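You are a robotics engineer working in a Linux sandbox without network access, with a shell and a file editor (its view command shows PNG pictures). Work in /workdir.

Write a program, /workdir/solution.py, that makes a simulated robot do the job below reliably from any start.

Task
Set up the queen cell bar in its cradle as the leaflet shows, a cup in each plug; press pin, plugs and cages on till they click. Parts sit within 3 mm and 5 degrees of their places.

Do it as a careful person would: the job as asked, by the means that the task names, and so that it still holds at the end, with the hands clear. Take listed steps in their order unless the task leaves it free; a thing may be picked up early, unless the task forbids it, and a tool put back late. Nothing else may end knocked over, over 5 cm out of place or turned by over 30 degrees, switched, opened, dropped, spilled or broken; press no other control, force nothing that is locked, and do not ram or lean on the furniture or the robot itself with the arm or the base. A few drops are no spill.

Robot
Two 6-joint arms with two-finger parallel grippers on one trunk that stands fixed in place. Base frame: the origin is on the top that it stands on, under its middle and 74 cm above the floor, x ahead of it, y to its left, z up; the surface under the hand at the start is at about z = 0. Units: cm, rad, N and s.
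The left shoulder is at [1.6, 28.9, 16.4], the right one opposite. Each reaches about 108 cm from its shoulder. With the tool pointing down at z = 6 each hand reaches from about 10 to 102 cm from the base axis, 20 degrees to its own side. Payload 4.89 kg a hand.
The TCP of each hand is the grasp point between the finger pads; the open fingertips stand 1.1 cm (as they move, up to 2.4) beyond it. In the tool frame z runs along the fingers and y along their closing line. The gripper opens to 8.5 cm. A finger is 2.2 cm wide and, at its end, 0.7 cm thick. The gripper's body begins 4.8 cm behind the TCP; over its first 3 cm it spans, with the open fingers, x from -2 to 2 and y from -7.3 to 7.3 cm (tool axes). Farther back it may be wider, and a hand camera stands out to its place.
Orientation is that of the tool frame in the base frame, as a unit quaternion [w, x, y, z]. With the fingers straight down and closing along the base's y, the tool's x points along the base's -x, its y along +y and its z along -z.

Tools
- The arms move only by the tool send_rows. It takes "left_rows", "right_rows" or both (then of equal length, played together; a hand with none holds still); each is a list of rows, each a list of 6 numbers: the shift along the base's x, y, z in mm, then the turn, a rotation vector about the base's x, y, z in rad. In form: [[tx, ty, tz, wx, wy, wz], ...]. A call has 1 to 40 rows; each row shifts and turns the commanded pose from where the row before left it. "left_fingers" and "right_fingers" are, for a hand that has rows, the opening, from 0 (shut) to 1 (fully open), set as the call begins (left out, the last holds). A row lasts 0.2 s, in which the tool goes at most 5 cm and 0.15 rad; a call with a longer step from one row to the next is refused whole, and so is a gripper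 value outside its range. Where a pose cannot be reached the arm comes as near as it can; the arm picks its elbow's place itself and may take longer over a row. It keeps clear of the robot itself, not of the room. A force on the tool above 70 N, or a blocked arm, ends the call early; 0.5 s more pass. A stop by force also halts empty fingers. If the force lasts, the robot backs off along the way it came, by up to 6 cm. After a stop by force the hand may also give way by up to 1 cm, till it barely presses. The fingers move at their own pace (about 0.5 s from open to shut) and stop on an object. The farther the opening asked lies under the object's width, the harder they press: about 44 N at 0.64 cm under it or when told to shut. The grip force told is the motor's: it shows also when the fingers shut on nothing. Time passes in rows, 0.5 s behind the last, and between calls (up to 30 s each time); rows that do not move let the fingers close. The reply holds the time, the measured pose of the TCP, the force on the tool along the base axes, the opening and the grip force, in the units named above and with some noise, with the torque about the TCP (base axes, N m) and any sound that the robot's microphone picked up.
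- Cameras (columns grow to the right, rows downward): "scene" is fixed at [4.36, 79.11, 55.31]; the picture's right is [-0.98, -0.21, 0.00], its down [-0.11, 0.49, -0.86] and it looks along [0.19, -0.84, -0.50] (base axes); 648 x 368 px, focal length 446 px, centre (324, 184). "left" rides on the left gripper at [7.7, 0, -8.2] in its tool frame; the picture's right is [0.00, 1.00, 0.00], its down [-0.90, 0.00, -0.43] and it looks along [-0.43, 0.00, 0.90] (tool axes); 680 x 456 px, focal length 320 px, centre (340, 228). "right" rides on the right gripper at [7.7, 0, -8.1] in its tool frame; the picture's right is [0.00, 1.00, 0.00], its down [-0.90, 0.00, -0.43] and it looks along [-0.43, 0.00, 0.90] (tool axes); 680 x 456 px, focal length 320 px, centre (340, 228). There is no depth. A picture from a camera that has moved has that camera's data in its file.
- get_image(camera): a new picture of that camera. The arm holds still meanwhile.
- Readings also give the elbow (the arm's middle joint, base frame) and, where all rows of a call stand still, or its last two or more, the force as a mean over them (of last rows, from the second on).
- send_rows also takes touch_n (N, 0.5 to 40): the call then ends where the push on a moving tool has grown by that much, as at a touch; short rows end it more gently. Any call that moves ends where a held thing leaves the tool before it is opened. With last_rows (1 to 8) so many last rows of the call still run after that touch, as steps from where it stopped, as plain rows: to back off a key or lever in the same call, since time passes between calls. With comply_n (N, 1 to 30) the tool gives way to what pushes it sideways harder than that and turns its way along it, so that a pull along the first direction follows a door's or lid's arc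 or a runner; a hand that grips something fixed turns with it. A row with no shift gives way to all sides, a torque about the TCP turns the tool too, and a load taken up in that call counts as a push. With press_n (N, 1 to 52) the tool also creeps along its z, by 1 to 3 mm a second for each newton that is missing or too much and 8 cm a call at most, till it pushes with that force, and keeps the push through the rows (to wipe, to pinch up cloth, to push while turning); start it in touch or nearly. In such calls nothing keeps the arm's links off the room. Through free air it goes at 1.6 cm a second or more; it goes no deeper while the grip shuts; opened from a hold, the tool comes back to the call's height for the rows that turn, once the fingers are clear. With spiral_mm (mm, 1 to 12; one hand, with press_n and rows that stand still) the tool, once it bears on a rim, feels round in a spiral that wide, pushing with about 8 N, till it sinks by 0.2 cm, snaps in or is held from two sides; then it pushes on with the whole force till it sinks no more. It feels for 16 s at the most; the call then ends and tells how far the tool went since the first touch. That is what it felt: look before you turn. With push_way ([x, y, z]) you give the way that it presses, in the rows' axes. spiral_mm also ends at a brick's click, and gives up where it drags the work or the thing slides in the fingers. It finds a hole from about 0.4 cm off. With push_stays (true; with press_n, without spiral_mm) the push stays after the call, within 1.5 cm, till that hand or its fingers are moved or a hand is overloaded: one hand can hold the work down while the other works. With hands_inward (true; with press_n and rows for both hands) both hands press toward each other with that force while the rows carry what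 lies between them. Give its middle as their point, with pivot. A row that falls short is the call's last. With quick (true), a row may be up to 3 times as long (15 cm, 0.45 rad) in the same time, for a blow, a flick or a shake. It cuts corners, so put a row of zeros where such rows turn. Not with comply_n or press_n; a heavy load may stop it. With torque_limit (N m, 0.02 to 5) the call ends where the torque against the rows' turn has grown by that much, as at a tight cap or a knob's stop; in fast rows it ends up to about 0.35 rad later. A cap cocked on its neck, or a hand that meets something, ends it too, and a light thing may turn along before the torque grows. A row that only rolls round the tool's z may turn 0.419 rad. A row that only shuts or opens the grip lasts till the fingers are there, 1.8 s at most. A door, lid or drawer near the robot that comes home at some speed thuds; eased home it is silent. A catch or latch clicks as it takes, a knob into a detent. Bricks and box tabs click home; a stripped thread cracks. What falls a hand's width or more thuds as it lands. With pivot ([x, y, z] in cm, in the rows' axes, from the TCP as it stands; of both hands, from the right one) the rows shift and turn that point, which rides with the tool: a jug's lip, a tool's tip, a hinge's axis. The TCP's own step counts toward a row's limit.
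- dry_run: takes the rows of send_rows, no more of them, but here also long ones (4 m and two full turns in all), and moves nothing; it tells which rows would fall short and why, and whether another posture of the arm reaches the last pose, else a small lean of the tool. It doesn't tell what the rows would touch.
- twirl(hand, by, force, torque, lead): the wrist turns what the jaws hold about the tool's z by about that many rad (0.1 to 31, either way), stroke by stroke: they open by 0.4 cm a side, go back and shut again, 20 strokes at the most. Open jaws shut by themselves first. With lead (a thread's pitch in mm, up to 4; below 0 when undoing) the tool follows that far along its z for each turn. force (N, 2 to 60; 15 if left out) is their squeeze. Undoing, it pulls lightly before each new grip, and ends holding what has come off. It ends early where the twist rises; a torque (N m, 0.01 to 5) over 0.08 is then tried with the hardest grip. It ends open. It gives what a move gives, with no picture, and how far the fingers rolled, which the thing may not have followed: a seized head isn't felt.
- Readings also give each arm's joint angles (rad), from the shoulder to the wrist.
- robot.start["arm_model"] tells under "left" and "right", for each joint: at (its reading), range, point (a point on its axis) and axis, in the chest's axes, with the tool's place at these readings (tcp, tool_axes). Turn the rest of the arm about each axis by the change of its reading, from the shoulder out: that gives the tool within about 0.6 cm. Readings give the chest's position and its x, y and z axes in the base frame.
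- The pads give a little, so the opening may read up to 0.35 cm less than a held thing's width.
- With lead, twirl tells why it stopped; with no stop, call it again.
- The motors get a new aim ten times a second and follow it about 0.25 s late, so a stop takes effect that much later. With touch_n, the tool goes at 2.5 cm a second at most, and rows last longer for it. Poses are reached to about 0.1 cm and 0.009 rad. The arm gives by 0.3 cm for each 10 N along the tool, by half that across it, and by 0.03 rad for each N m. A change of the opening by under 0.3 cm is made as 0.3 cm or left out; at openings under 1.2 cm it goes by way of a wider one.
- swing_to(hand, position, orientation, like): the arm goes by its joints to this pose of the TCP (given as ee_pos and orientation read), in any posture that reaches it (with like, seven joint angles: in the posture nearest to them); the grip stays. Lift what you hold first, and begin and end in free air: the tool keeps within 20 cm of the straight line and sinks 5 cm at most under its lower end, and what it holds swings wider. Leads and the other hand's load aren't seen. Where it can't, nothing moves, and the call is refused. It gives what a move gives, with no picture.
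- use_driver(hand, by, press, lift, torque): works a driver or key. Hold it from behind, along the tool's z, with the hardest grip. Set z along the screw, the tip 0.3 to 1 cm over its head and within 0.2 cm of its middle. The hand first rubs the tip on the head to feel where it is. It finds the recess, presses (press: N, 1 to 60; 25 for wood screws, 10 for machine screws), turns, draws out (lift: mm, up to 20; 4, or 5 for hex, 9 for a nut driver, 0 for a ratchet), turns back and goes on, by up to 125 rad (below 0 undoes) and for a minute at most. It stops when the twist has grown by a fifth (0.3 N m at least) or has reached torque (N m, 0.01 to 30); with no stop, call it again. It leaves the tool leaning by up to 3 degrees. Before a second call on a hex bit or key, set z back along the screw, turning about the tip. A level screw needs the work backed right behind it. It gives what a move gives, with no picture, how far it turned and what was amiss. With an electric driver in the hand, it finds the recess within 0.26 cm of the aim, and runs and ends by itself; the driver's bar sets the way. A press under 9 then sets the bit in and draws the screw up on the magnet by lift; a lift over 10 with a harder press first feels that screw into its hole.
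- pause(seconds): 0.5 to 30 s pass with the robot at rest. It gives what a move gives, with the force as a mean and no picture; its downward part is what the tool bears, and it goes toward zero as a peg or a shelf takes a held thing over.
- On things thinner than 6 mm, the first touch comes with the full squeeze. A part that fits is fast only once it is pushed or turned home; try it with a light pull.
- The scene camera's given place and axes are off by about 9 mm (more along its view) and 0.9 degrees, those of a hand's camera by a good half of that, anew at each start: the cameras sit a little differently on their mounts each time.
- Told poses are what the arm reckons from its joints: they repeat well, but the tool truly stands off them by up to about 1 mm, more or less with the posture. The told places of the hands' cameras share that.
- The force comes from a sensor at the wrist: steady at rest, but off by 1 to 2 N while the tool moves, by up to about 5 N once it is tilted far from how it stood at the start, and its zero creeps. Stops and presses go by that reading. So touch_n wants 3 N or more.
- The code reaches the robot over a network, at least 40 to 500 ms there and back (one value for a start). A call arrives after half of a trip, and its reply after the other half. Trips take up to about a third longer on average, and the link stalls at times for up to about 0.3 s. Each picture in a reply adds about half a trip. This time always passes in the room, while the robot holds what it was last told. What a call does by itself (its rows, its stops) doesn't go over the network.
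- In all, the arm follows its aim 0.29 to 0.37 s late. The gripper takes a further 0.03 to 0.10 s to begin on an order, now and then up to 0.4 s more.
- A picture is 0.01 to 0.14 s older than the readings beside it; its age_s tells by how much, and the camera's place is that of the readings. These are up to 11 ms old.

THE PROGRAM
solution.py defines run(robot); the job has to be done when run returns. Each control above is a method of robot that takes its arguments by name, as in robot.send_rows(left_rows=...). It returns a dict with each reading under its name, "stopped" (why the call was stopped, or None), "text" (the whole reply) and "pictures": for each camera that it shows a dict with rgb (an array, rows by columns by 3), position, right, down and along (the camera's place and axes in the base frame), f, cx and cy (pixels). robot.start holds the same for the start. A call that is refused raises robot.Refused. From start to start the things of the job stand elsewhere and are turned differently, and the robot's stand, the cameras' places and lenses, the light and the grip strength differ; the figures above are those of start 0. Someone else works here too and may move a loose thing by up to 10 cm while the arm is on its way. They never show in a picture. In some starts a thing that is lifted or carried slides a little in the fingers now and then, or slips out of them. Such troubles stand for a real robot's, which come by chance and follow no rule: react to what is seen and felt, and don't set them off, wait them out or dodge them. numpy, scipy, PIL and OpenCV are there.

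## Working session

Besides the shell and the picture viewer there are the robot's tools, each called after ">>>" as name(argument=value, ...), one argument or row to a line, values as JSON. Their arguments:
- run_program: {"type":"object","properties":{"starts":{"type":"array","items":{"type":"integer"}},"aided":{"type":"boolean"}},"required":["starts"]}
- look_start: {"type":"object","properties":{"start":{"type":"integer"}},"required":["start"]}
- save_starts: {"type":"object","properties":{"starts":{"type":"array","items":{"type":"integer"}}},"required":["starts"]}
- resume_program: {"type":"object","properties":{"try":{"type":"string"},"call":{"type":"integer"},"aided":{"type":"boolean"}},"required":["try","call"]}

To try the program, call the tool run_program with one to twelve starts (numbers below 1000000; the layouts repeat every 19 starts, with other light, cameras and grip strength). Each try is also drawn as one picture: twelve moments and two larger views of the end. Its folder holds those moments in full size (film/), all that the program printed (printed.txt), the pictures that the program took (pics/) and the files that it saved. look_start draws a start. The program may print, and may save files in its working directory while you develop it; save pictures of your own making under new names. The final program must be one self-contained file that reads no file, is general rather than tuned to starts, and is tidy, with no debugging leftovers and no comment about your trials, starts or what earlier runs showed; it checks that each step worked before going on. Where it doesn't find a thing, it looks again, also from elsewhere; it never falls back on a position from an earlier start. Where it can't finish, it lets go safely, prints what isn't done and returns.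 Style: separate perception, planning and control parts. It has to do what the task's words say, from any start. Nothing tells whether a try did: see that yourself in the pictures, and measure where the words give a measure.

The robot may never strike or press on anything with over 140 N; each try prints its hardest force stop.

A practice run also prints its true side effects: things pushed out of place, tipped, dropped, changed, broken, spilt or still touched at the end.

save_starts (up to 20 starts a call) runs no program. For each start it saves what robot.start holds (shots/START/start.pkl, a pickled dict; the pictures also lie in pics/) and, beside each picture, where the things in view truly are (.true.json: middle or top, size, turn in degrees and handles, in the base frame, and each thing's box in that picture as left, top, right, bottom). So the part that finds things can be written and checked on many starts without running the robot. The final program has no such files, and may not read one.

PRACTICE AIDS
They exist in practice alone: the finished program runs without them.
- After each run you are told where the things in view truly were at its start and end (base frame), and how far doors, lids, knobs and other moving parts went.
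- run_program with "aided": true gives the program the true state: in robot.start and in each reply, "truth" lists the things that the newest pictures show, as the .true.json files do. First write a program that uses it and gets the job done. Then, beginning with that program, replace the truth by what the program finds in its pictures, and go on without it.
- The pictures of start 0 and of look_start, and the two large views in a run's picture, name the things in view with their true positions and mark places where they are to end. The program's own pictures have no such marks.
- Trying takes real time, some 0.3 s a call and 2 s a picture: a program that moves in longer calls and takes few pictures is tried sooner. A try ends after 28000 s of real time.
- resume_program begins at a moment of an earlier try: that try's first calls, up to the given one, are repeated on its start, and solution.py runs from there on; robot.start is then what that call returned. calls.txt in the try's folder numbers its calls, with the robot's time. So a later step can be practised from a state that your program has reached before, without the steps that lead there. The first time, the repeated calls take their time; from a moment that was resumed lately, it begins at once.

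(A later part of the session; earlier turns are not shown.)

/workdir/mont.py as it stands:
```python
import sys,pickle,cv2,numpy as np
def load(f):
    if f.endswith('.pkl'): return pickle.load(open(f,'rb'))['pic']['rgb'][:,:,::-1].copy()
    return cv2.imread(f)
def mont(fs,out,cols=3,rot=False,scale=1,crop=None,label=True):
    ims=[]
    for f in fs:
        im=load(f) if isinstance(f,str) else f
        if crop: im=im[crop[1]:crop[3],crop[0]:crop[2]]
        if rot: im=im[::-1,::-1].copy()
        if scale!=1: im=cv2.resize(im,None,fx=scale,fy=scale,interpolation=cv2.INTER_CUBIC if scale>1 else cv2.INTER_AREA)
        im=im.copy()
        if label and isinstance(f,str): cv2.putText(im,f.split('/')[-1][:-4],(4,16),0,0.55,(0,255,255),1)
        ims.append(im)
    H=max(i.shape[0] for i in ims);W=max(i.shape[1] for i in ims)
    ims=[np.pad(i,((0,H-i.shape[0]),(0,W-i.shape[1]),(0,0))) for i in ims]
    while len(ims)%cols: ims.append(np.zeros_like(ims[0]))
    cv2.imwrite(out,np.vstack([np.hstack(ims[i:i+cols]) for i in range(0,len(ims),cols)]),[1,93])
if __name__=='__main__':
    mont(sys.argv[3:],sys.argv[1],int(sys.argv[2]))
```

View /workdir/v/a.jpg

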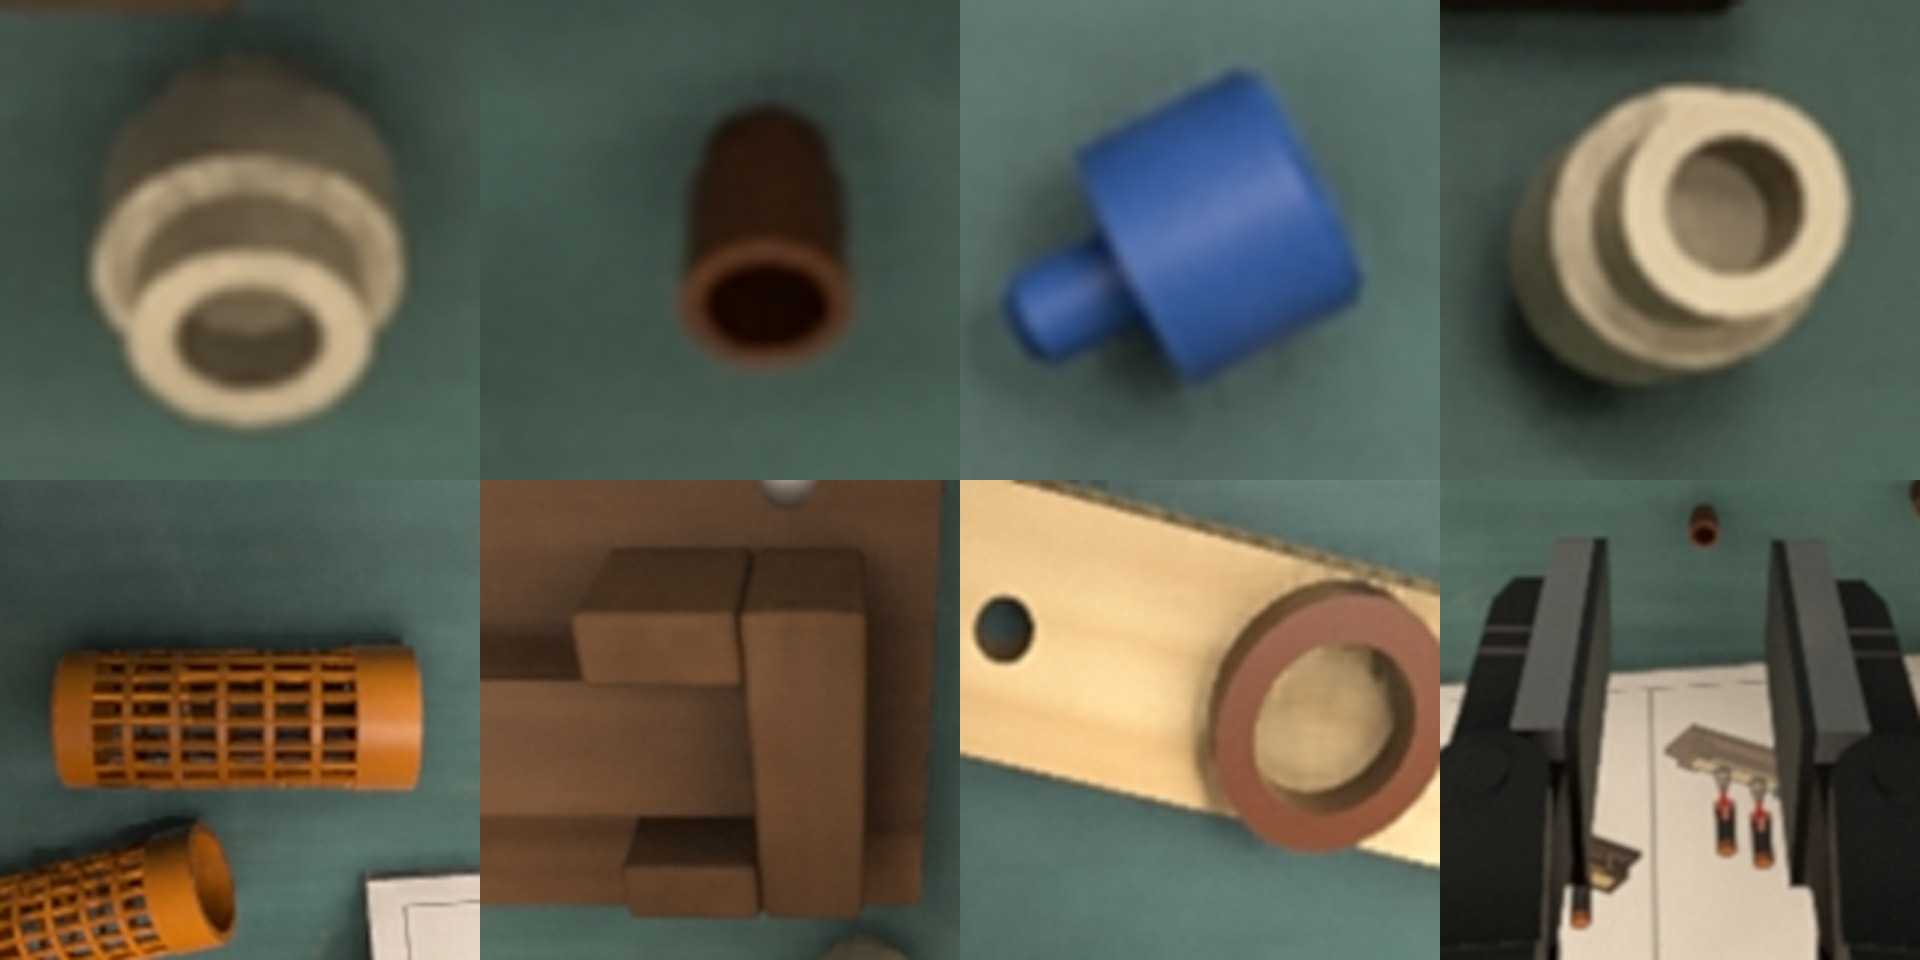

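```bash
cd /workdir; cat > dev.py <<'EOF'
import numpy as np, cv2, pickle
from scipy.spatial.transform import Rotation as Rot
from scipy.optimize import least_squares
def rv(w): return Rot.from_rotvec(w).as_matrix()
class V:
    def __init__(s,f,hand=None):
        p=pickle.load(open(f,'rb'))['pic'] if isinstance(f,str) else f
        s.rgb=p['rgb']; s.f=p['f']; s.c=np.array([p['cx'],p['cy']])-0.5
        R=np.array([p['right'],p['down'],p['along']]).T; u,_,vt=np.linalg.svd(R); s.R0=u@vt; s.p0=np.array(p['position'])
        s.im=cv2.GaussianBlur(s.rgb.astype(np.float32),(0,0),0.6); s.hand=hand
        s.set(np.zeros(6))
        m=np.zeros(s.rgb.shape[:2],np.uint8)
        cv2.fillPoly(m,[np.array([[0,400],[100,365],[170,290],[200,280],[240,285],[240,350],[190,456],[0,456]]),np.array([[680,400],[580,365],[510,290],[480,280],[440,285],[440,350],[490,456],[680,456]])],1)
        s.mask=m
    def set(s,c):
        s.R=s.R0@rv(c[:3]); s.p=s.p0+s.R0@c[3:6]; s.k=c[6] if len(c)>6 else 0; s.df=c[7] if len(c)>7 else 0
    def proj(s,X):
        q=(X-s.p)@s.R; n=q[...,:2]/q[...,2:]
        return n*(1+s.k*(n**2).sum(-1,keepdims=True))*(s.f+s.df)+s.c
    def back(s,uv,z):
        d=s.R@np.append((np.array(uv)-s.c)/s.f,1); return s.p+d*(z-s.p[2])/d[2]
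    def search(s,X,T,L,usemask=True):
        p=s.proj(X); t=s.proj(X+T*0.01)-p; t/=np.linalg.norm(t,axis=1,keepdims=True)+1e-12; n=np.c_[-t[:,1],t[:,0]]
        o=np.arange(-L-1,L+1.01,0.5)
        prof=0
        for a in (-1,0,1):
            g=(p[:,None]+o[None,:,None]*n[:,None]+a*t[:,None]).astype(np.float32)
            prof=prof+cv2.remap(s.im,g[...,0],g[...,1],cv2.INTER_LINEAR,borderMode=cv2.BORDER_REPLICATE)/3
        gr=np.linalg.norm(prof[:,2:]-prof[:,:-2],axis=2); oo=o[1:-1]
        pk=(gr[:,1:-1]>=gr[:,2:])&(gr[:,1:-1]>=gr[:,:-2])
        sc=gr[:,1:-1]*pk*np.exp(-(oo[1:-1]/L)**2)
        i=sc.argmax(1)+1; r=np.arange(len(p)); a,b,c=gr[r,i-1],gr[r,i],gr[r,i+1]
        d=oo[i]+0.25*(a-c)/np.minimum(a-2*b+c,-1e-6)
        ok=(sc.max(1)>3)&(p[:,0]>3)&(p[:,0]<676)&(p[:,1]>3)&(p[:,1]<452)&(((X-s.p)@s.R)[:,2]>1)
        pi=np.clip(p.round().astype(int),0,[679,455])
        if usemask: ok&=s.mask[pi[:,1],pi[:,0]]==0
        return p+n*d[:,None],n,ok,b
def box_edges(lo,hi,ns):
    P=[];T=[]
    for ax in range(3):
        o=[a for a in range(3) if a!=ax]; t=(np.arange(ns[ax])+.5)/ns[ax]*.9+.05
        for i in (lo,hi):
            for j in (lo,hi):
                p=np.zeros((len(t),3)); p[:,ax]=lo[ax]+t*(hi[ax]-lo[ax]); p[:,o[0]]=i[o[0]]; p[:,o[1]]=j[o[1]]
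                P.append(p); T.append(np.tile(np.eye(3)[ax],(len(t),1)))
    return np.vstack(P),np.vstack(T)
def hidden(P,eye,boxes,eps=0.02):
    d=eye-P; h=np.zeros(len(P),bool)
    for lo,hi in boxes:
        a=(np.array(lo)+eps-P)/d; b=(np.array(hi)-eps-P)/d
        t0=np.minimum(a,b).max(1); t1=np.maximum(a,b).min(1); h|=(t0<t1)&(t1>0)
    return h
def draw(v,pts,s=3,crop=None,col=(0,255,255)):
    im=v.rgb[:,:,::-1]
    x0,y0,x1,y1=crop or (0,0,680,456)
    im=cv2.resize(im[y0:y1,x0:x1],None,fx=s,fy=s,interpolation=cv2.INTER_CUBIC)
    for p in pts:
        if np.all(np.isfinite(p)) and abs(p).max()<3000: cv2.circle(im,(int((p[0]-x0+.5)*s),int((p[1]-y0+.5)*s)),1,col,-1)
    return im
EOF
cat > fit_cradle.py <<'EOF'
from dev import *
from mont import mont
views=[V(f'runs/004_start0/{h}_c{k}.pkl',i) for i,h in enumerate(('left','right')) for k in range(14)]
names='L W T rw rh e0 e1 ew eh c0 cw0 cw1 ch'.split()
def boxes(d):
    L,W,T,rw,rh,e0,e1,ew,eh,c0,cw0,cw1,ch=d
    B=[((-L,-W,0),(L,W,T),(40,14,2)),((-e0,-rw,T),(e0,rw,rh),(30,1,1))]
    for s in (1,-1):
        a,b=sorted((s*e0,s*e1)); B.append(((a,-ew,T),(b,ew,eh),(3,8,4)))
        for t in (1,-1):
            a,b=sorted((s*c0,s*e0)); c,e=sorted((t*cw0,t*cw1)); B.append(((a,c,T),(b,e,ch),(5,2,4)))
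    return B
def pts(d):
    E=[box_edges(*b) for b in boxes(d)]
    return np.vstack([e[0] for e in E]),np.vstack([e[1] for e in E])
# initial hand-eye from screws
def screws(v):
    g=v.im.min(2); m=(g>cv2.medianBlur(g.astype(np.uint8),21)+60).astype(np.uint8)
    n,l,st,c=cv2.connectedComponentsWithStats(m); return c[1:]
x=np.r_[np.zeros(12),37.5,-1.5,np.pi/2,0, 17.1,3.8,1.0,1.0,2.5,14.6,16,2.2,3.7,12.6,1.35,2.2,3.7,0,0]
v=views[0]; print([v.back(c,1.1).round(1) for c in screws(v) if 190<c[1]<300])
for v in views:
    S=np.array([v.back(c,1.1) for c in screws(v)]); v.S=screws(v); v.SW=S
S0=np.array([[x_,y_,1.1] for x_ in (34.5,40.2) for y_ in (-16.5,13.5)])
v=views[0]; S0=np.array([v.SW[np.linalg.norm(v.SW-s,axis=1).argmin()] for s in S0]); print(S0)
obs=[]
for v in views:
    for k,s in enumerate(S0):
        d=np.linalg.norm(v.SW-s,axis=1)
        if len(d) and d.min()<1.8: obs.append((v,k,v.S[d.argmin()]))
def r0(y):
    out=[]
    for v,k,u in obs:
        v.set(y[v.hand*6:v.hand*6+6]); out.append(v.proj(y[12:].reshape(4,3)[k])-u)
    return np.ravel(out)
s=least_squares(r0,np.r_[np.zeros(12),S0.ravel()],loss='cauchy'); print(s.x.round(3),np.median(abs(s.fun)))
x[:12]=s.x[:12]; C=s.x[12:].reshape(4,3); x[12:14]=C.mean(0)[:2]
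def world(x,P): return P@rv([0,0,x[14]]).T+[x[12],x[13],x[15]]
for it,L in enumerate((6,5,4,3,3,2,2,1.5,1.5)):
    P,T=pts(x[16:29]); R=rv([0,0,x[14]]); O=[]
    for v in views:
        v.set(np.r_[x[v.hand*6:v.hand*6+6],x[29:31]])
        eye=R.T@(v.p-[x[12],x[13],x[15]])
        vis=~hidden(P,eye,[b[:2] for b in boxes(x[16:29])])
        u,n,ok,st=v.search(world(x,P),T@R.T,L); ok&=vis; O.append((np.where(ok)[0],u[ok],n[ok],np.minimum(st[ok]/15,1)))
    def res(y):
        W=world(y,pts(y[16:29])[0]); out=[]
        for v,(i,u,n,w) in zip(views,O):
            v.set(np.r_[y[v.hand*6:v.hand*6+6],y[29:31]]); out.append(((v.proj(W[i])-u)*n).sum(1)*w)
        out.append(y[29:31]*(1e4 if it<6 else 0))
        return np.concatenate(out)
    s=least_squares(res,x,loss='cauchy',f_scale=max(.3,L/5),max_nfev=12,x_scale='jac'); x=s.x
    print(L,np.median(abs(s.fun)).round(3),x[12:16].round(3),dict(zip(names,x[16:29].round(2).tolist())),x[29:].round(4))
print(x[:12].round(4)); np.save('cal0.npy',x)
P,T=pts(x[16:29]); ims=[]
for k in (2,4,8,23):
    v=views[k]; p=v.proj(world(x,P)[O[k][0]]); c=v.proj(world(x,np.array([[14 if k!=4 else -14,0,2]])))[0].astype(int)
    ims.append(draw(v,p,3,(c[0]-110,c[1]-90,c[0]+110,c[1]+90)))
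mont(ims,'v/a.jpg',2)
EOF
time python3 fit_cradle.py
```

```text
[array([ 32.8, -23.7,   1.1]), array([ 33.8, -23.4,   1.1]), array([ 34.5, -14.4,   1.1]), array([34.6, 14.9,  1.1]), array([ 35.1, -23.1,   1.1]), array([39.6, 20.6,  1.1]), array([40.5, 14.8,  1.1]), array([ 40.3, -14.4,   1.1]), array([ 41.4, -13.2,   1.1]), array([41.8,  9.7,  1.1])]
[[ 34.48447152 -14.39225441   1.1       ]
 [ 34.62115756  14.91771155   1.1       ]
 [ 40.32028989 -14.40388242   1.1       ]
 [ 40.49191899  14.84213147   1.1       ]]
[ 5.0000e-03 -5.0000e-03 -6.0000e-03 -6.5000e-02  3.3000e-02 -2.5800e-01
  2.0000e-03 -9.0000e-03  7.0000e-03  3.7700e-01 -3.3800e-01 -2.1800e-01
  3.4395e+01 -1.4894e+01  7.4800e-01  3.4370e+01  1.5050e+01  7.4200e-01
  4.0399e+01 -1.4892e+01  6.7000e-01  4.0375e+01  1.5088e+01  6.3200e-01] 0.2524618877483533
6 0.311 [ 3.7464e+01  4.9000e-02  1.5720e+00 -7.0000e-03] {'L': 16.98, 'W': 3.79, 'T': 0.91, 'rw': 0.99, 'rh': 2.49, 'e0': 14.57, 'e1': 15.95, 'ew': 2.17, 'eh': 3.36, 'c0': 12.64, 'cw0': 1.29, 'cw1': 2.17, 'ch': 3.36} [-0. -0.]
5 0.301 [ 3.7466e+01  4.7000e-02  1.5720e+00 -1.4000e-02] {'L': 16.98, 'W': 3.79, 'T': 0.92, 'rw': 0.99, 'rh': 2.49, 'e0': 14.56, 'e1': 15.95, 'ew': 2.17, 'eh': 3.37, 'c0': 12.64, 'cw0': 1.29, 'cw1': 2.16, 'ch': 3.35} [-0. -0.]
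4 0.296 [ 3.7466e+01  4.6000e-02  1.5720e+00 -1.3000e-02] {'L': 16.98, 'W': 3.79, 'T': 0.92, 'rw': 0.99, 'rh': 2.49, 'e0': 14.56, 'e1': 15.95, 'ew': 2.17, 'eh': 3.37, 'c0': 12.64, 'cw0': 1.29, 'cw1': 2.16, 'ch': 3.34} [-0. -0.]
3 0.289 [ 3.7465e+01  4.6000e-02  1.5720e+00 -1.1000e-02] {'L': 16.97, 'W': 3.79, 'T': 0.92, 'rw': 0.99, 'rh': 2.49, 'e0': 14.57, 'e1': 15.95, 'ew': 2.17, 'eh': 3.37, 'c0': 12.64, 'cw0': 1.3, 'cw1': 2.16, 'ch': 3.34} [-0. -0.]
3 0.289 [ 3.7465e+01  4.6000e-02  1.5720e+00 -1.1000e-02] {'L': 16.97, 'W': 3.79, 'T': 0.92, 'rw': 0.99, 'rh': 2.49, 'e0': 14.56, 'e1': 15.95, 'ew': 2.17, 'eh': 3.36, 'c0': 12.64, 'cw0': 1.3, 'cw1': 2.16, 'ch': 3.34} [-0. -0.]
2 0.275 [ 3.7463e+01  4.5000e-02  1.5720e+00 -9.0000e-03] {'L': 16.97, 'W': 3.79, 'T': 0.91, 'rw': 0.99, 'rh': 2.49, 'e0': 14.57, 'e1': 15.95, 'ew': 2.17, 'eh': 3.36, 'c0': 12.63, 'cw0': 1.31, 'cw1': 2.16, 'ch': 3.33} [-0. -0.]
2 0.273 [ 3.7462e+01  4.4000e-02  1.5720e+00 -8.0000e-03] {'L': 16.97, 'W': 3.79, 'T': 0.91, 'rw': 0.99, 'rh': 2.48, 'e0': 14.56, 'e1': 15.95, 'ew': 2.17, 'eh': 3.36, 'c0': 12.63, 'cw0': 1.31, 'cw1': 2.16, 'ch': 3.32} [-0.0014 -0.3238]
1.5 0.267 [ 3.7461e+01  4.5000e-02  1.5720e+00 -5.0000e-03] {'L': 16.97, 'W': 3.79, 'T': 0.91, 'rw': 0.99, 'rh': 2.48, 'e0': 14.56, 'e1': 15.95, 'ew': 2.17, 'eh': 3.35, 'c0': 12.63, 'cw0': 1.31, 'cw1': 2.16, 'ch': 3.32} [-0.0014 -0.1316]
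1.5 0.267 [ 3.7461e+01  4.5000e-02  1.5720e+00 -5.0000e-03] {'L': 16.97, 'W': 3.79, 'T': 0.91, 'rw': 0.99, 'rh': 2.48, 'e0': 14.56, 'e1': 15.95, 'ew': 2.17, 'eh': 3.35, 'c0': 12.63, 'cw0': 1.31, 'cw1': 2.16, 'ch': 3.32} [-0.0015 -0.042 ]
[ 0.0038 -0.0059 -0.0067 -0.0358 -0.0046 -0.2105  0.0023 -0.0091  0.0081
  0.3715 -0.3377 -0.1644]
real	0m7.001s
user	0m10.902s
sys	0m0.272s
```

View /workdir/v/a.jpg

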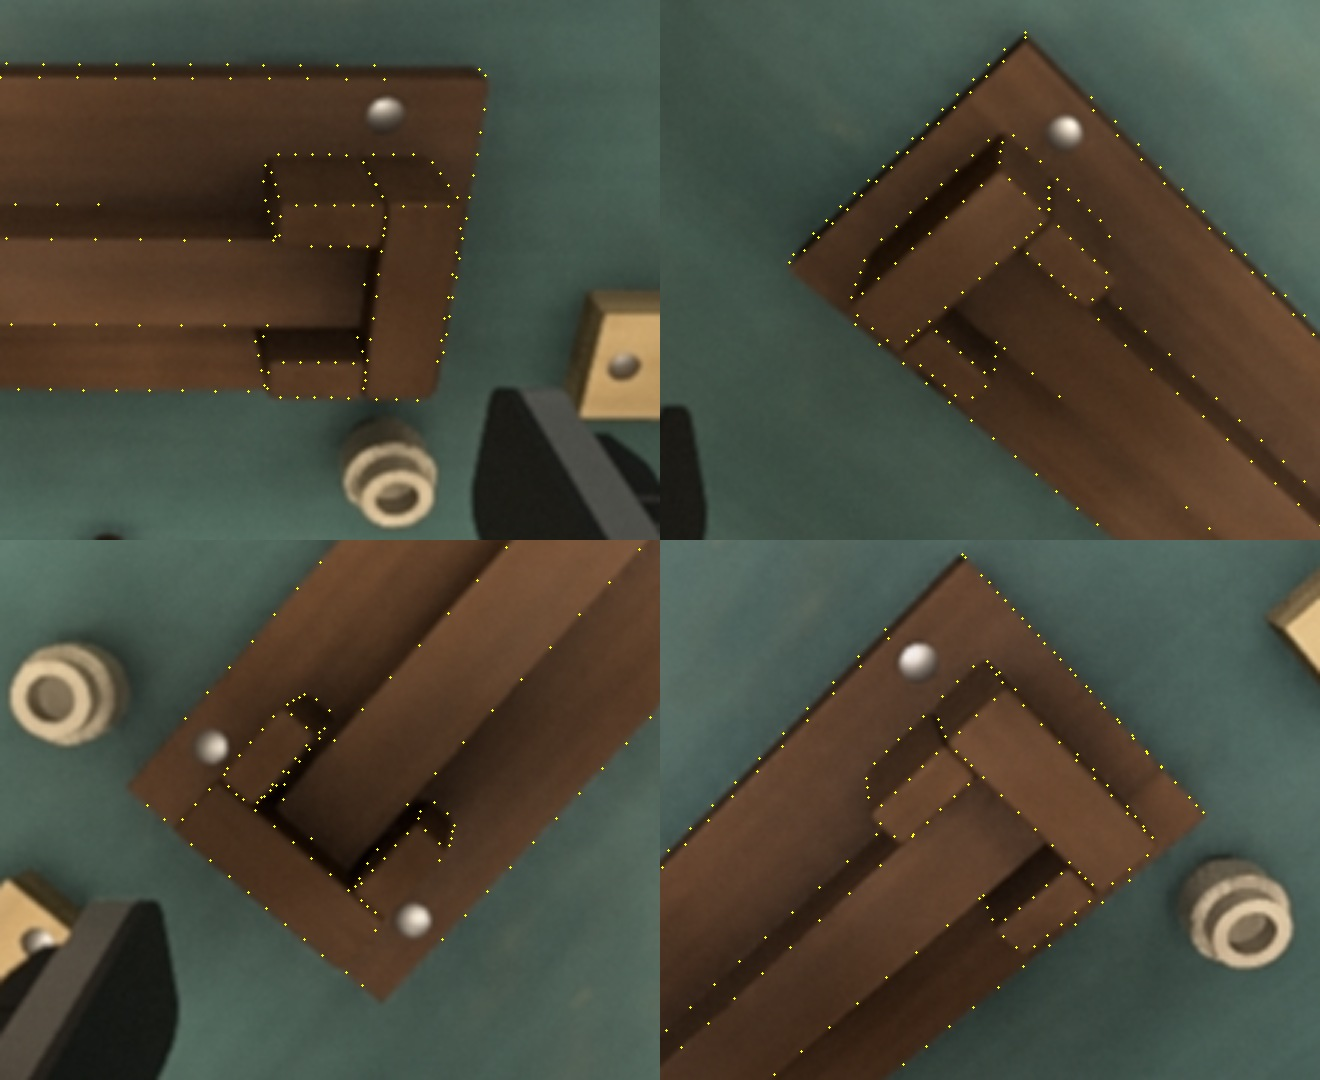

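```bash
cd /workdir; cat > fit_cradle2.py <<'EOF'
import re
src=open('fit_cradle.py').read().split('# initial hand-eye')[0]; exec(src)
np.set_printoptions(suppress=True,linewidth=150,precision=3)
x=np.load('cal0.npy'); d=x[16:29].copy(); d[2]=0.8
R=rv([0,0,x[14]]); t=np.array([x[12],x[13],0])
C=[x[v.hand*6:v.hand*6+6].copy() for v in views]
for it,L in enumerate((3,2,2,1.5,1.5,1.5)):
    P,T=pts(d); O=[]
    for k,v in enumerate(views):
        v.set(C[k]); vis=~hidden(P,R.T@(v.p-t),[b[:2] for b in boxes(d)])
        u,n,ok,st=v.search(P@R.T+t,T@R.T,L); ok&=vis; O.append((np.where(ok)[0],u[ok],n[ok],np.minimum(st[ok]/15,1)))
    def res(y):
        W=pts(y[:13])[0]@R.T+t; out=[]
        for k,(v,(i,u,n,w)) in enumerate(zip(views,O)):
            c=y[13+6*k:19+6*k]; v.set(c); out.append(((v.proj(W[i])-u)*n).sum(1)*w)
            out.append((c-x[v.hand*6:v.hand*6+6])*np.array([300,300,300,5,5,5]))
        return np.concatenate(out)
    s=least_squares(res,np.r_[d,np.ravel(C)],loss='soft_l1',f_scale=.2,max_nfev=6,x_scale='jac'); d=s.x[:13]; C=s.x[13:].reshape(-1,6)
    print(np.median(abs(s.fun)).round(3),dict(zip(names,d.round(3).tolist())))
for k,v in enumerate(views):
    v.set(x[v.hand*6:v.hand*6+6]); p0,R0=v.p,v.R; v.set(C[k]); tgt=v.p+v.R[:,2]*18
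    q=v.R.T@(tgt-v.p); print(k,(tgt-(p0+R0@q))*10,Rot.from_matrix(v.R@R0.T).as_rotvec()*1000)
EOF
time python3 fit_cradle2.py
```

```text
0.182 {'L': 16.973, 'W': 3.789, 'T': 0.89, 'rw': 0.987, 'rh': 2.464, 'e0': 14.562, 'e1': 15.953, 'ew': 2.167, 'eh': 3.34, 'c0': 12.633, 'cw0': 1.299, 'cw1': 2.158, 'ch': 3.311}
0.165 {'L': 16.973, 'W': 3.788, 'T': 0.894, 'rw': 0.987, 'rh': 2.469, 'e0': 14.561, 'e1': 15.954, 'ew': 2.165, 'eh': 3.339, 'c0': 12.633, 'cw0': 1.302, 'cw1': 2.157, 'ch': 3.31}
0.164 {'L': 16.961, 'W': 3.785, 'T': 0.906, 'rw': 0.987, 'rh': 2.481, 'e0': 14.552, 'e1': 15.944, 'ew': 2.162, 'eh': 3.351, 'c0': 12.625, 'cw0': 1.302, 'cw1': 2.156, 'ch': 3.32}
0.158 {'L': 16.962, 'W': 3.785, 'T': 0.906, 'rw': 0.987, 'rh': 2.481, 'e0': 14.552, 'e1': 15.945, 'ew': 2.162, 'eh': 3.35, 'c0': 12.625, 'cw0': 1.305, 'cw1': 2.155, 'ch': 3.316}
0.158 {'L': 16.961, 'W': 3.785, 'T': 0.907, 'rw': 0.987, 'rh': 2.481, 'e0': 14.551, 'e1': 15.945, 'ew': 2.161, 'eh': 3.351, 'c0': 12.624, 'cw0': 1.306, 'cw1': 2.155, 'ch': 3.316}
0.159 {'L': 16.962, 'W': 3.785, 'T': 0.906, 'rw': 0.987, 'rh': 2.481, 'e0': 14.551, 'e1': 15.945, 'ew': 2.161, 'eh': 3.35, 'c0': 12.624, 'cw0': 1.306, 'cw1': 2.155, 'ch': 3.315}
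0 [-0.079  0.127  0.207] [-0.11   0.164 -0.758]
1 [-0.01  -0.18   0.575] [ 0.538  1.387 -0.244]
2 [ 0.065 -0.215  0.109] [ 0.03   0.601 -0.46 ]
3 [-0.223  0.012 -0.226] [ 1.753 -0.488  0.172]
4 [-0.248 -0.29   0.225] [ 0.352  0.998 -0.542]
5 [-0.522 -0.184  0.61 ] [-0.034  0.576 -0.084]
6 [0.011 0.068 0.56 ] [ 0.28   2.    -0.771]
7 [-0.18  -0.562  0.418] [ 0.029 -0.282  0.015]
8 [-0.077 -0.351  0.267] [-1.064  0.86  -0.19 ]
9 [ 0.055 -0.141  0.38 ] [ 0.832  0.045 -0.526]
10 [-0.309 -0.365  0.002] [ 0.567 -0.04  -0.026]
11 [-0.302 -0.049  0.123] [-0.439  0.144 -1.243]
12 [-0.795 -0.196  0.008] [ 0.015 -0.723 -0.346]
13 [-0.524 -0.039  0.095] [ 0.446  0.704 -1.115]
14 [ 0.121  0.016 -0.158] [0.268 0.158 0.882]
15 [ 0.276 -0.113  0.122] [0.485 2.176 0.519]
16 [ 0.235  0.067 -0.437] [0.344 1.306 0.473]
17 [ 0.897 -0.02  -0.782] [ 0.664 -0.59   0.841]
18 [0.135 0.204 0.015] [0.462 0.785 0.357]
19 [ 0.304  0.32  -0.253] [-0.049  0.193  0.755]
20 [ 0.349 -0.07  -0.337] [ 0.012 -0.069  0.871]
21 [ 0.11  -0.024 -0.042] [-0.124 -0.59   0.404]
22 [ 0.076  0.151 -0.083] [-0.443 -0.103  1.054]
23 [ 0.1   -0.085 -0.135] [0.262 0.817 0.183]
24 [-0.025 -0.016 -0.446] [ 2.878 -0.328  1.334]
25 [ 0.204  0.121 -0.127] [ 0.348 -0.566  0.352]
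26 [ 0.21   0.341 -0.157] [ 2.296 -1.831  1.104]
27 [ 0.211  0.103 -0.031] [ 0.448 -0.108  0.954]
real	0m14.012s
user	0m18.826s
sys	0m0.371s
```

```bash
cd /workdir; cat > t1.py <<'EOF'
from dev import *
import os
np.set_printoptions(suppress=True,linewidth=150,precision=3)
for s in range(19):
    if not os.path.exists(f'shots/{s}/start.pkl'): continue
    d=pickle.load(open(f'shots/{s}/start.pkl','rb')); o=[]
    for h in ('left','right'):
        m=d['arm_model'][h]; R=np.array(m['tool_axes']).T; q=d[h+'_orientation']; Rq=Rot.from_quat(q[1:]+q[:1]).as_matrix()
        v=V(d['pictures'][h]); o+=[R.T@(v.p0-d[h+'_ee_pos']),Rot.from_matrix(R.T@v.R0).as_euler('zyx'), np.array(m['tcp'])+d['chest position']-d[h+'_ee_pos']]
    print(s,*o,d['arm_model']['left']['point'][0],d['arm_model']['right']['point'][0])
EOF
python3 t1.py; python3 -c "
from mont import *
ims=[]
import os
for s in (0,2,3,5,9,12,14,17):
    d=pickle.load(open(f'shots/{s}/start.pkl','rb'))
    ims.append(d['pictures']['right']['rgb'][:,:,::-1][270:456,100:580])
mont(ims,'v/a.jpg',4)
"
```

```text
0 [ 7.681  0.017 -8.089] [ 1.571 -0.444  0.001] [0.02 0.01 0.  ] [ 7.707  0.034 -8.143] [ 1.571 -0.444  0.001] [ 0.01 -0.02  0.02] [6.0, 42.0, 0.0] [6.0, -42.0, 0.0]
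1 [ 7.739 -0.009 -8.051] [ 1.571 -0.444 -0.   ] [0.   0.02 0.  ] [ 7.684  0.044 -8.136] [ 1.571 -0.444 -0.   ] [-0.01  0.01  0.01] [6.0, 42.0, 0.0] [6.0, -42.0, 0.0]
2 [ 7.722 -0.012 -8.088] [ 1.57  -0.445  0.001] [-0.03 -0.01  0.  ] [ 7.733  0.021 -8.146] [ 1.57  -0.445  0.001] [-0.02 -0.01 -0.01] [6.0, 42.0, 0.0] [6.0, -42.0, 0.0]
3 [ 7.716  0.012 -8.075] [ 1.571 -0.443 -0.   ] [-0.01  0.   -0.  ] [ 7.654  0.048 -8.155] [ 1.571 -0.443  0.   ] [ 0.   -0.01  0.  ] [6.0, 42.0, 0.0] [6.0, -42.0, 0.0]
4 [ 7.651  0.017 -8.099] [ 1.571 -0.447  0.001] [ 0.02  0.03 -0.01] [ 7.749 -0.046 -8.13 ] [ 1.571 -0.447  0.001] [-0.01  0.02 -0.02] [6.0, 42.0, 0.0] [6.0, -42.0, 0.0]
5 [ 7.691 -0.007 -8.098] [ 1.57  -0.445 -0.   ] [ 0.02 -0.01  0.  ] [ 7.615  0.023 -8.105] [ 1.57  -0.445 -0.   ] [ 0.02  0.01 -0.03] [6.0, 42.0, 0.0] [6.0, -42.0, 0.0]
6 [ 7.698 -0.02  -8.082] [ 1.569 -0.446 -0.002] [0. 0. 0.] [ 7.716  0.072 -8.154] [ 1.569 -0.446 -0.001] [0.   0.01 0.01] [6.0, 42.0, 0.0] [6.0, -42.0, 0.0]
7 [ 7.653  0.001 -8.087] [ 1.569 -0.444  0.   ] [ 0.01  0.01 -0.01] [ 7.731 -0.03  -8.149] [ 1.569 -0.445  0.   ] [-0.01 -0.01 -0.01] [6.0, 42.0, 0.0] [6.0, -42.0, 0.0]
9 [ 7.676  0.03  -8.084] [ 1.571 -0.444 -0.001] [0.   0.   0.01] [ 7.648 -0.039 -8.122] [ 1.571 -0.444 -0.002] [ 0.    0.   -0.01] [6.0, 42.0, 0.0] [6.0, -42.0, 0.0]
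10 [ 7.719 -0.001 -8.111] [ 1.571 -0.447 -0.   ] [-0.02  0.01  0.  ] [ 7.682  0.059 -8.158] [ 1.571 -0.447 -0.   ] [-0.01  0.02  0.02] [6.0, 42.0, 0.0] [6.0, -42.0, 0.0]
11 [ 7.7   -0.007 -8.1  ] [ 1.571 -0.445  0.   ] [0.   0.01 0.02] [ 7.722  0.049 -8.128] [ 1.571 -0.445  0.   ] [0.01 0.01 0.  ] [6.0, 42.0, 0.0] [6.0, -42.0, 0.0]
12 [ 7.694 -0.002 -8.075] [ 1.569 -0.445 -0.001] [ 0.01 -0.02 -0.01] [ 7.663  0.017 -8.177] [ 1.569 -0.445 -0.001] [0.   0.   0.01] [6.0, 42.0, 0.0] [6.0, -42.0, 0.0]
13 [ 7.698  0.007 -8.072] [ 1.57  -0.445 -0.001] [ 0.01  0.02 -0.02] [ 7.672 -0.029 -8.148] [ 1.57  -0.445 -0.   ] [0.   0.02 0.  ] [6.0, 42.0, 0.0] [6.0, -42.0, 0.0]
14 [ 7.68  -0.003 -8.11 ] [ 1.57  -0.445  0.   ] [-0.01  0.    0.  ] [ 7.715  0.048 -8.145] [ 1.57  -0.445  0.   ] [-0.01  0.02  0.  ] [6.0, 42.0, 0.0] [6.0, -42.0, 0.0]
15 [ 7.709 -0.017 -8.121] [ 1.569 -0.445 -0.003] [-0.01  0.    0.02] [ 7.696  0.023 -8.163] [ 1.569 -0.445 -0.002] [ 0.   -0.01  0.01] [6.0, 42.0, 0.0] [6.0, -42.0, 0.0]
16 [ 7.711  0.04  -8.088] [ 1.572 -0.446  0.   ] [0.01 0.   0.  ] [ 7.637 -0.009 -8.143] [ 1.572 -0.446  0.   ] [-0.   -0.01 -0.01] [6.0, 42.0, 0.0] [6.0, -42.0, 0.0]
17 [ 7.549  0.03  -7.811] [ 1.569 -0.445 -0.001] [0.   0.01 0.  ] [ 7.684 -0.046 -8.165] [ 1.569 -0.445 -0.002] [0.   0.   0.02] [6.0, 42.0, 0.0] [6.0, -42.0, 0.0]
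18 [ 7.698 -0.031 -8.062] [ 1.571 -0.444 -0.   ] [0.01 0.   0.01] [ 7.64   0.062 -8.159] [ 1.571 -0.444 -0.   ] [0.   0.04 0.01] [6.0, 42.0, 0.0] [6.0, -42.0, 0.0]
```

View /workdir/v/a.jpg

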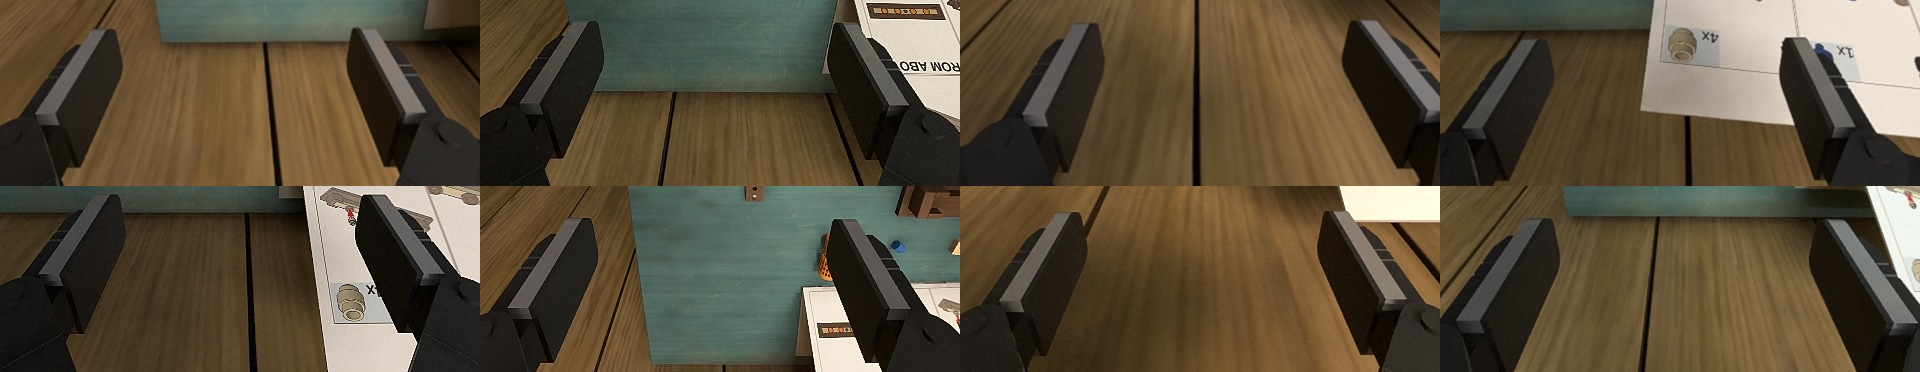

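```bash
cd /workdir; cat > fit_fing.py <<'EOF'
from dev import *
from mont import mont
np.set_printoptions(suppress=True,linewidth=150,precision=3)
x=np.load('cal0.npy')
MR=Rot.from_euler('zyx',[np.pi/2,-0.445,0]).as_matrix()
ims=[]
for hi,h in enumerate(('left','right')):
    mp=np.array([[7.69,0,-8.09],[7.70,0.03,-8.14]][hi])
    for o,w in ((100,8.51),(75,6.42),(50,4.22),(35,2.96),(25,2.11),(14,1.22)):
        v=V(f'runs/004_start0/{h}_o{o}.pkl'); v.R0=MR; v.p0=mp; v.set(x[hi*6:hi*6+6])
        v.im=np.sqrt(v.im)*12
        tip0=1.1+np.sqrt(5.7**2-(3.6-(8.5-w)/2)**2)-np.sqrt(5.7**2-3.6**2)
        # params: xc, yc, half gap, tip, back, grey outer, half width
        def P(y):
            xc,yc,g,tip,ln,go,hw=y; out=[];T=[]
            t=np.linspace(.1,.9,12)[:,None]
            def seg(a,b): a=np.array(a);b=np.array(b); out.append(a+t*(b-a)); T.append(np.tile((b-a)/np.linalg.norm(b-a),(len(t),1)))
            for s in (1,-1):
                seg([xc+hw,yc+s*(g+.1),tip],[xc+hw,yc+s*(g+go),tip])
                seg([xc+hw,yc+s*(g+go),tip],[xc+hw,yc+s*(g+go),tip-ln])
                seg([xc+hw,yc+s*g,tip],[xc-hw,yc+s*g,tip])
                seg([xc-hw,yc+s*g,tip],[xc-hw,yc+s*g,tip-ln])
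                seg([xc+hw,yc+s*(g+.15),tip-ln],[xc+hw,yc+s*(g+go),tip-ln])
            return np.vstack(out),np.vstack(T)
        y=np.array([0,0,w/2,tip0,3.75,.72,1.1])
        for L in (5,4,3,2,2):
            X,T=P(y); u,n,ok,st=v.search(X,T,L,False)
            s=least_squares(lambda y:np.r_[((v.proj(P(y)[0])-u)*n).sum(1)[ok],(y[6]-1.1)*100,y[0]*30],y,loss='cauchy',f_scale=.5); y=s.x
        print(h,w,round(tip0,2),y,np.median(abs(s.fun)).round(2))
        if o in(100,25): ims.append(draw(v,v.proj(P(y)[0]),3,(140 if o==100 else 250,260,340 if o==100 else 450,440)))
mont(ims,'v/a.jpg',2)
EOF
python3 fit_fing.py
```

```text
left 8.51 1.1 [-0.     0.022  4.214  1.053  3.476  0.824  0.951] 0.13
left 6.42 1.77 [-0.     0.021  3.185  1.763  3.473  0.783  0.951] 0.13
left 4.22 2.19 [-0.     0.022  2.103  2.204  3.47   0.747  0.947] 0.21
left 2.96 2.32 [-0.     0.024  1.463  2.366  3.483  0.727  0.943] 0.13
left 2.11 2.37 [-0.     0.024  1.068  2.426  3.487  0.718  0.929] 0.15
left 1.22 2.38 [-0.002  0.023  0.635  2.206  3.413  0.66   1.098] 0.2
right 8.51 1.1 [-0.     0.041  4.216  1.068  3.5    0.817  0.958] 0.2
right 6.42 1.77 [-0.     0.039  3.18   1.767  3.478  0.785  0.949] 0.17
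right 4.22 2.19 [-0.     0.037  2.093  2.201  3.482  0.743  0.963] 0.15
right 2.96 2.32 [-0.     0.036  1.502  2.343  3.485  0.726  0.953] 0.15
right 2.11 2.37 [-0.     0.036  1.056  2.38   3.47   0.712  0.96 ] 0.16
right 1.22 2.38 [-0.002  0.041  0.626  2.206  3.408  0.658  1.099] 0.23
```

View /workdir/v/a.jpg

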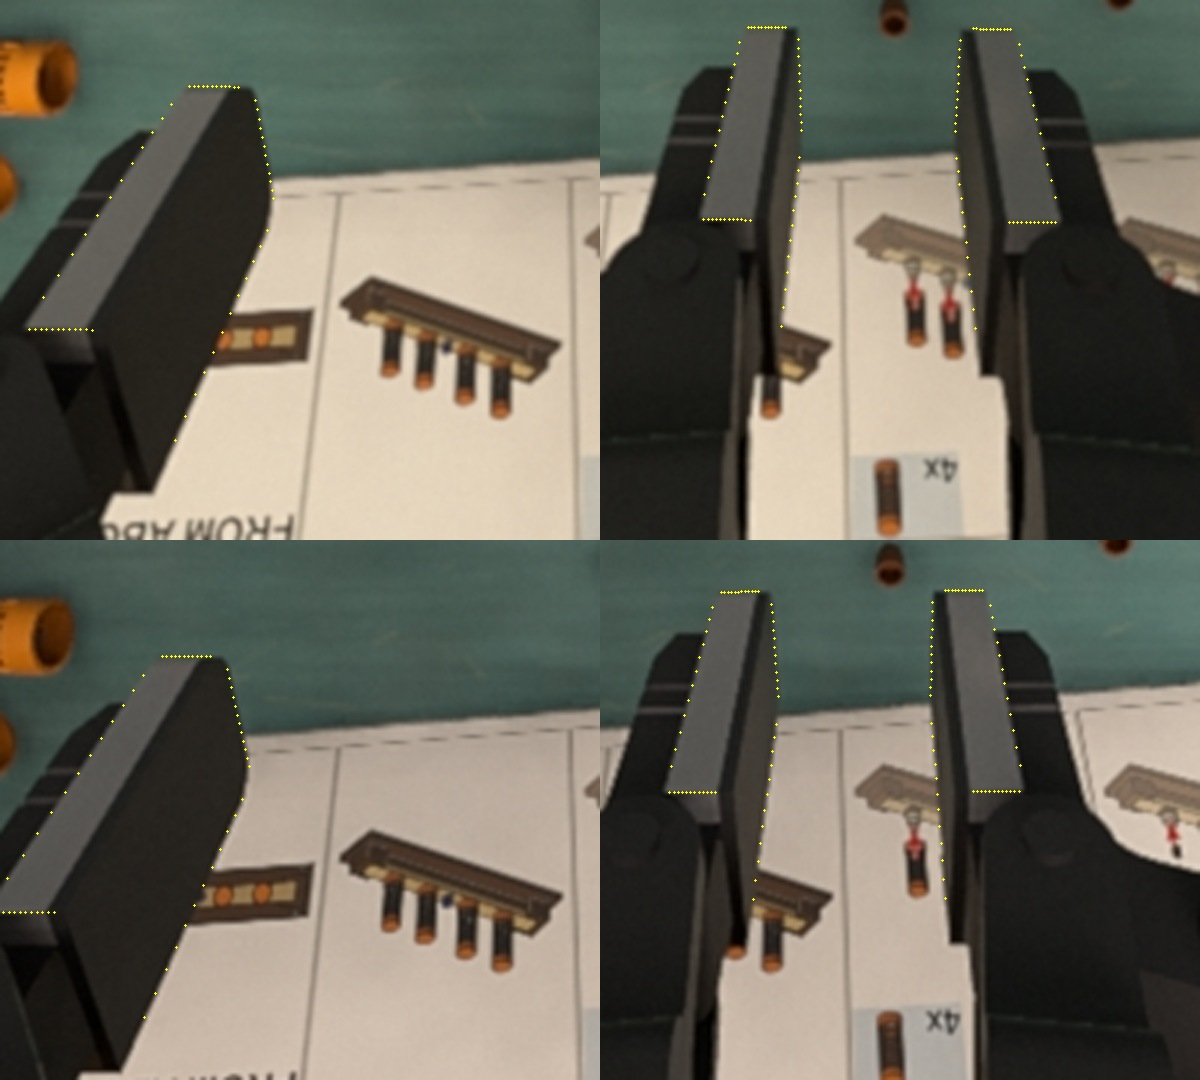

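```bash
cd /workdir; cat >> dev.py <<'EOF'
def rev_pts(cyls,bore,eye,na=36,nl=6):
    """cyls: (r0,r1,z0,z1); bore: (r,z0,z1); returns keys for points"""
    P=[];T=[]; a=(np.arange(na)+.5)*2*np.pi/na; c,s=np.cos(a),np.sin(a)
    def circ(r,z): P.append(np.c_[r*c,r*s,z+0*c]); T.append(np.c_[-s,c,0*c])
    d=np.hypot(eye[0],eye[1]); ph=np.arctan2(eye[1],eye[0]); t=(np.arange(nl)+.5)/nl
    for r0,r1,z0,z1 in cyls:
        circ(r0,z0); circ(r1,z1)
        for sg in (1,-1):
            b=ph+sg*np.arccos(min(1,r0/d)); r=r0+(r1-r0)*t
            P.append(np.c_[r*np.cos(b),r*np.sin(b),z0+(z1-z0)*t]); T.append(np.tile([0,0,1.],(nl,1)))
    if bore: circ(bore[0],bore[1])
    return np.vstack(P),np.vstack(T)
def rev_vis(P,cyls,eye):
    d=eye-P; d/=np.linalg.norm(d,axis=1,keepdims=True); Q=P[:,None]+d[:,None]*np.geomspace(.03,8,50)[None,:,None]
    r=np.hypot(Q[...,0],Q[...,1]); h=np.zeros(len(P),bool)
    for r0,r1,z0,z1 in cyls:
        h|=((Q[...,2]>z0-.002)&(Q[...,2]<z1-.005)&(r<r0+(r1-r0)*(Q[...,2]-z0)/(z1-z0)-.012)).any(1)
    return ~h
EOF
cat > fit_parts.py <<'EOF'
from dev import *
from mont import mont
np.set_printoptions(suppress=True,linewidth=150,precision=3)
x=np.load('cal0.npy'); ims=[]
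def getv(n):
    v=V(f'runs/003_start0/{n}.pkl'); v.set(x[:6] if n[0]=='L' else x[6:12]); return v
def fitrev(names,model,d0,frame,p0,w=40,fix=()):
    vs=[getv(n) for n in names]; nd=len(d0); y=np.r_[d0,p0,np.zeros(2*len(vs))]; k=nd+len(p0)
    for L in (4,3,2,1.5,1.2,1.2):
        R,t=frame(y[nd:k],y[:nd]); O=[]
        for j,v in enumerate(vs):
            eye=R.T@(v.p-t); cy,b=model(y[:nd]); P,T=rev_pts(cy,b,eye)
            u,n,ok,st=v.search(P@R.T+t,T@R.T,L); ok&=rev_vis(P,cy,eye); O.append((eye,u,n,ok,np.minimum(st/12,1)))
        def res(y):
            R,t=frame(y[nd:k],y[:nd]); cy,b=model(y[:nd]); o=[]
            for j,(v,(eye,u,n,ok,wt)) in enumerate(zip(vs,O)):
                P,_=rev_pts(cy,b,eye); o.append((((v.proj(P@R.T+t)+y[k+2*j:k+2*j+2]-u)*n).sum(1)*wt)[ok])
            return np.concatenate(o+[y[k:]*1,(y[:nd]-d0)*np.array([100 if i in fix else 1.5 for i in range(nd)])])
        s=least_squares(res,y,loss='soft_l1',f_scale=.3); y=s.x
    print(names,y[:nd],y[nd:k],y[k:],np.median(abs(s.fun)).round(2))
    R,t=frame(y[nd:k],y[:nd]); cy,b=model(y[:nd])
    for j in (0,len(vs)-1):
        v=vs[j]; P,_=rev_pts(cy,b,O[j][0]); p=v.proj(P@R.T+t)[O[j][3]]+y[k+2*j:k+2*j+2]; c=p.mean(0).astype(int)
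        ims.append(draw(v,p,200//w,(c[0]-w,c[1]-w,c[0]+w,c[1]+w)))
up=lambda p,d:(np.eye(3),np.array([p[0],p[1],0]))
fitrev(['L4','L3','L1','LS1','LS0'],lambda d:([(d[0],d[0],0,d[1]),(d[2],d[2],d[1],d[3]),(d[4],d[4],d[3],d[5])],(d[6],d[5])),[.8,.6,1.05,1.6,.8,2.2,.5],up,[43.4,16])
fitrev(['L4','L1','LS0','LS1'],lambda d:([(d[0],d[0],0,d[1]),(d[2],d[2],d[1],d[3])],(d[4],d[3])),[.47,.5,.6,1.7,.45],up,[47.1,9.3],25)
def lying(p,r,h):
    R=rv([0,0,p[2]])@rv([0,np.pi/2+p[3],0]); return R,np.array([p[0],p[1],r])-R[:,2]*h/2
fitrev(['R0','RS2','RS0'],lambda d:([(d[0],d[0],0,d[1]),(d[2],d[2],d[1],d[3])],None),[.3,.7,.8,2.0],lambda p,d:lying(p,d[2],d[3]),[41.7,-35.8,np.radians(117),0])
fitrev(['R1','RS1'],lambda d:([(d[0],d[1],0,d[2])],None),[1.5,1.45,7.2],lambda p,d:lying(p,1.48,d[2]),[32.6,-23.8,np.radians(-165),0],100)
fitrev(['RS2','RS1'],lambda d:([(d[0],d[1],0,d[2])],None),[1.5,1.45,7.2],lambda p,d:lying(p,1.48,d[2]),[51.1,-25.8,np.radians(-92),0],100)
fitrev(['RS2','RS1'],lambda d:([(d[0],d[1],0,d[2])],(d[3],0)),[1.5,1.45,7.2,1.3],lambda p,d:lying(p,1.48,d[2]),[58,-29.9,np.radians(-69),0],66)
mont(ims,'v/a.jpg',4)
# bar
vs=[getv(n) for n in ('R1','R2','R3','RS1')]
def bar(d):
    L,W,T_,s1,s2,ro,ri,h,rh=d; P,T=box_edges((-L,-W,0),(L,W,T_),(40,6,1)); P=[P];T=[T]
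    a=np.arange(24)*2*np.pi/24; c,s=np.cos(a),np.sin(a)
    for x0,r,z in [(x0,r,h) for x0 in (-s2,-s1,s1,s2) for r in (ro,ri)]+[(0,rh,T_)]:
        P.append(np.c_[x0+r*c,r*s,z+0*c]); T.append(np.c_[-s,c,0*c])
    return np.vstack(P),np.vstack(T)
y=np.r_[14.5,1.25,1,3.5,9.5,1.25,.85,1.8,.3,21.9,-23.5,np.radians(77),np.zeros(8)]
for L in (6,5,4,3,2,1.5):
    R=rv([0,0,y[11]]); t=np.r_[y[9:11],0]; P,T=bar(y[:9]); O=[]
    for v in vs:
        u,n,ok,st=v.search(P@R.T+t,T@R.T,L); ok&=~hidden(P,R.T@(v.p-t),[((-y[0],-y[1],0),y[:3])]); O.append((u,n,ok))
    y=least_squares(lambda y:np.concatenate([((v.proj(bar(y[:9])[0]@rv([0,0,y[11]]).T+np.r_[y[9:11],0])+y[12+2*j:14+2*j]-u)*n).sum(1)[ok] for j,(v,(u,n,ok)) in enumerate(zip(vs,O))]+[y[12:]]),y,loss='cauchy',f_scale=max(.3,L/4)).x
print(y)
EOF
python3 fit_parts.py
```

```text
['L4', 'L3', 'L1', 'LS1', 'LS0'] [0.749 0.616 1.059 1.483 0.802 2.103 0.502] [43.393 16.098] [-0.084  0.076 -0.189 -0.199 -0.031 -0.223  0.286  0.37   0.403 -0.05 ] 0.18
['L4', 'L1', 'LS0', 'LS1'] [ 0.469 -0.025  0.435  1.589  0.426] [47.065  9.368] [-0.503 -0.294 -0.189 -0.601  0.032  0.01   0.291  0.1  ] 0.22
['R0', 'RS2', 'RS0'] [0.237 0.641 0.756 1.865] [ 41.672 -35.711   2.034   0.068] [-0.051 -0.254  0.191  0.224 -0.098  0.053] 0.22
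['R1', 'RS1'] [1.45  1.387 7.125] [ 32.534 -23.685  -2.862   0.017] [ 0.062  0.163 -0.04  -0.061] 0.17
['RS2', 'RS1'] [1.475 1.344 7.131] [ 51.041 -25.75   -1.561   0.004] [-0.041  0.013  0.058 -0.003] 0.16
['RS2', 'RS1'] [1.323 1.399 7.094 1.318] [ 57.729 -29.756  -1.17    0.005] [ 0.047  0.064  0.036 -0.151] 0.24
[ 14.472   1.265   0.953   3.486   9.468   1.213   0.814   1.738   0.29   21.87  -23.439   1.342   0.034  -0.254   0.064  -0.551   0.021  -1.152
  -0.198  -0.155]
```

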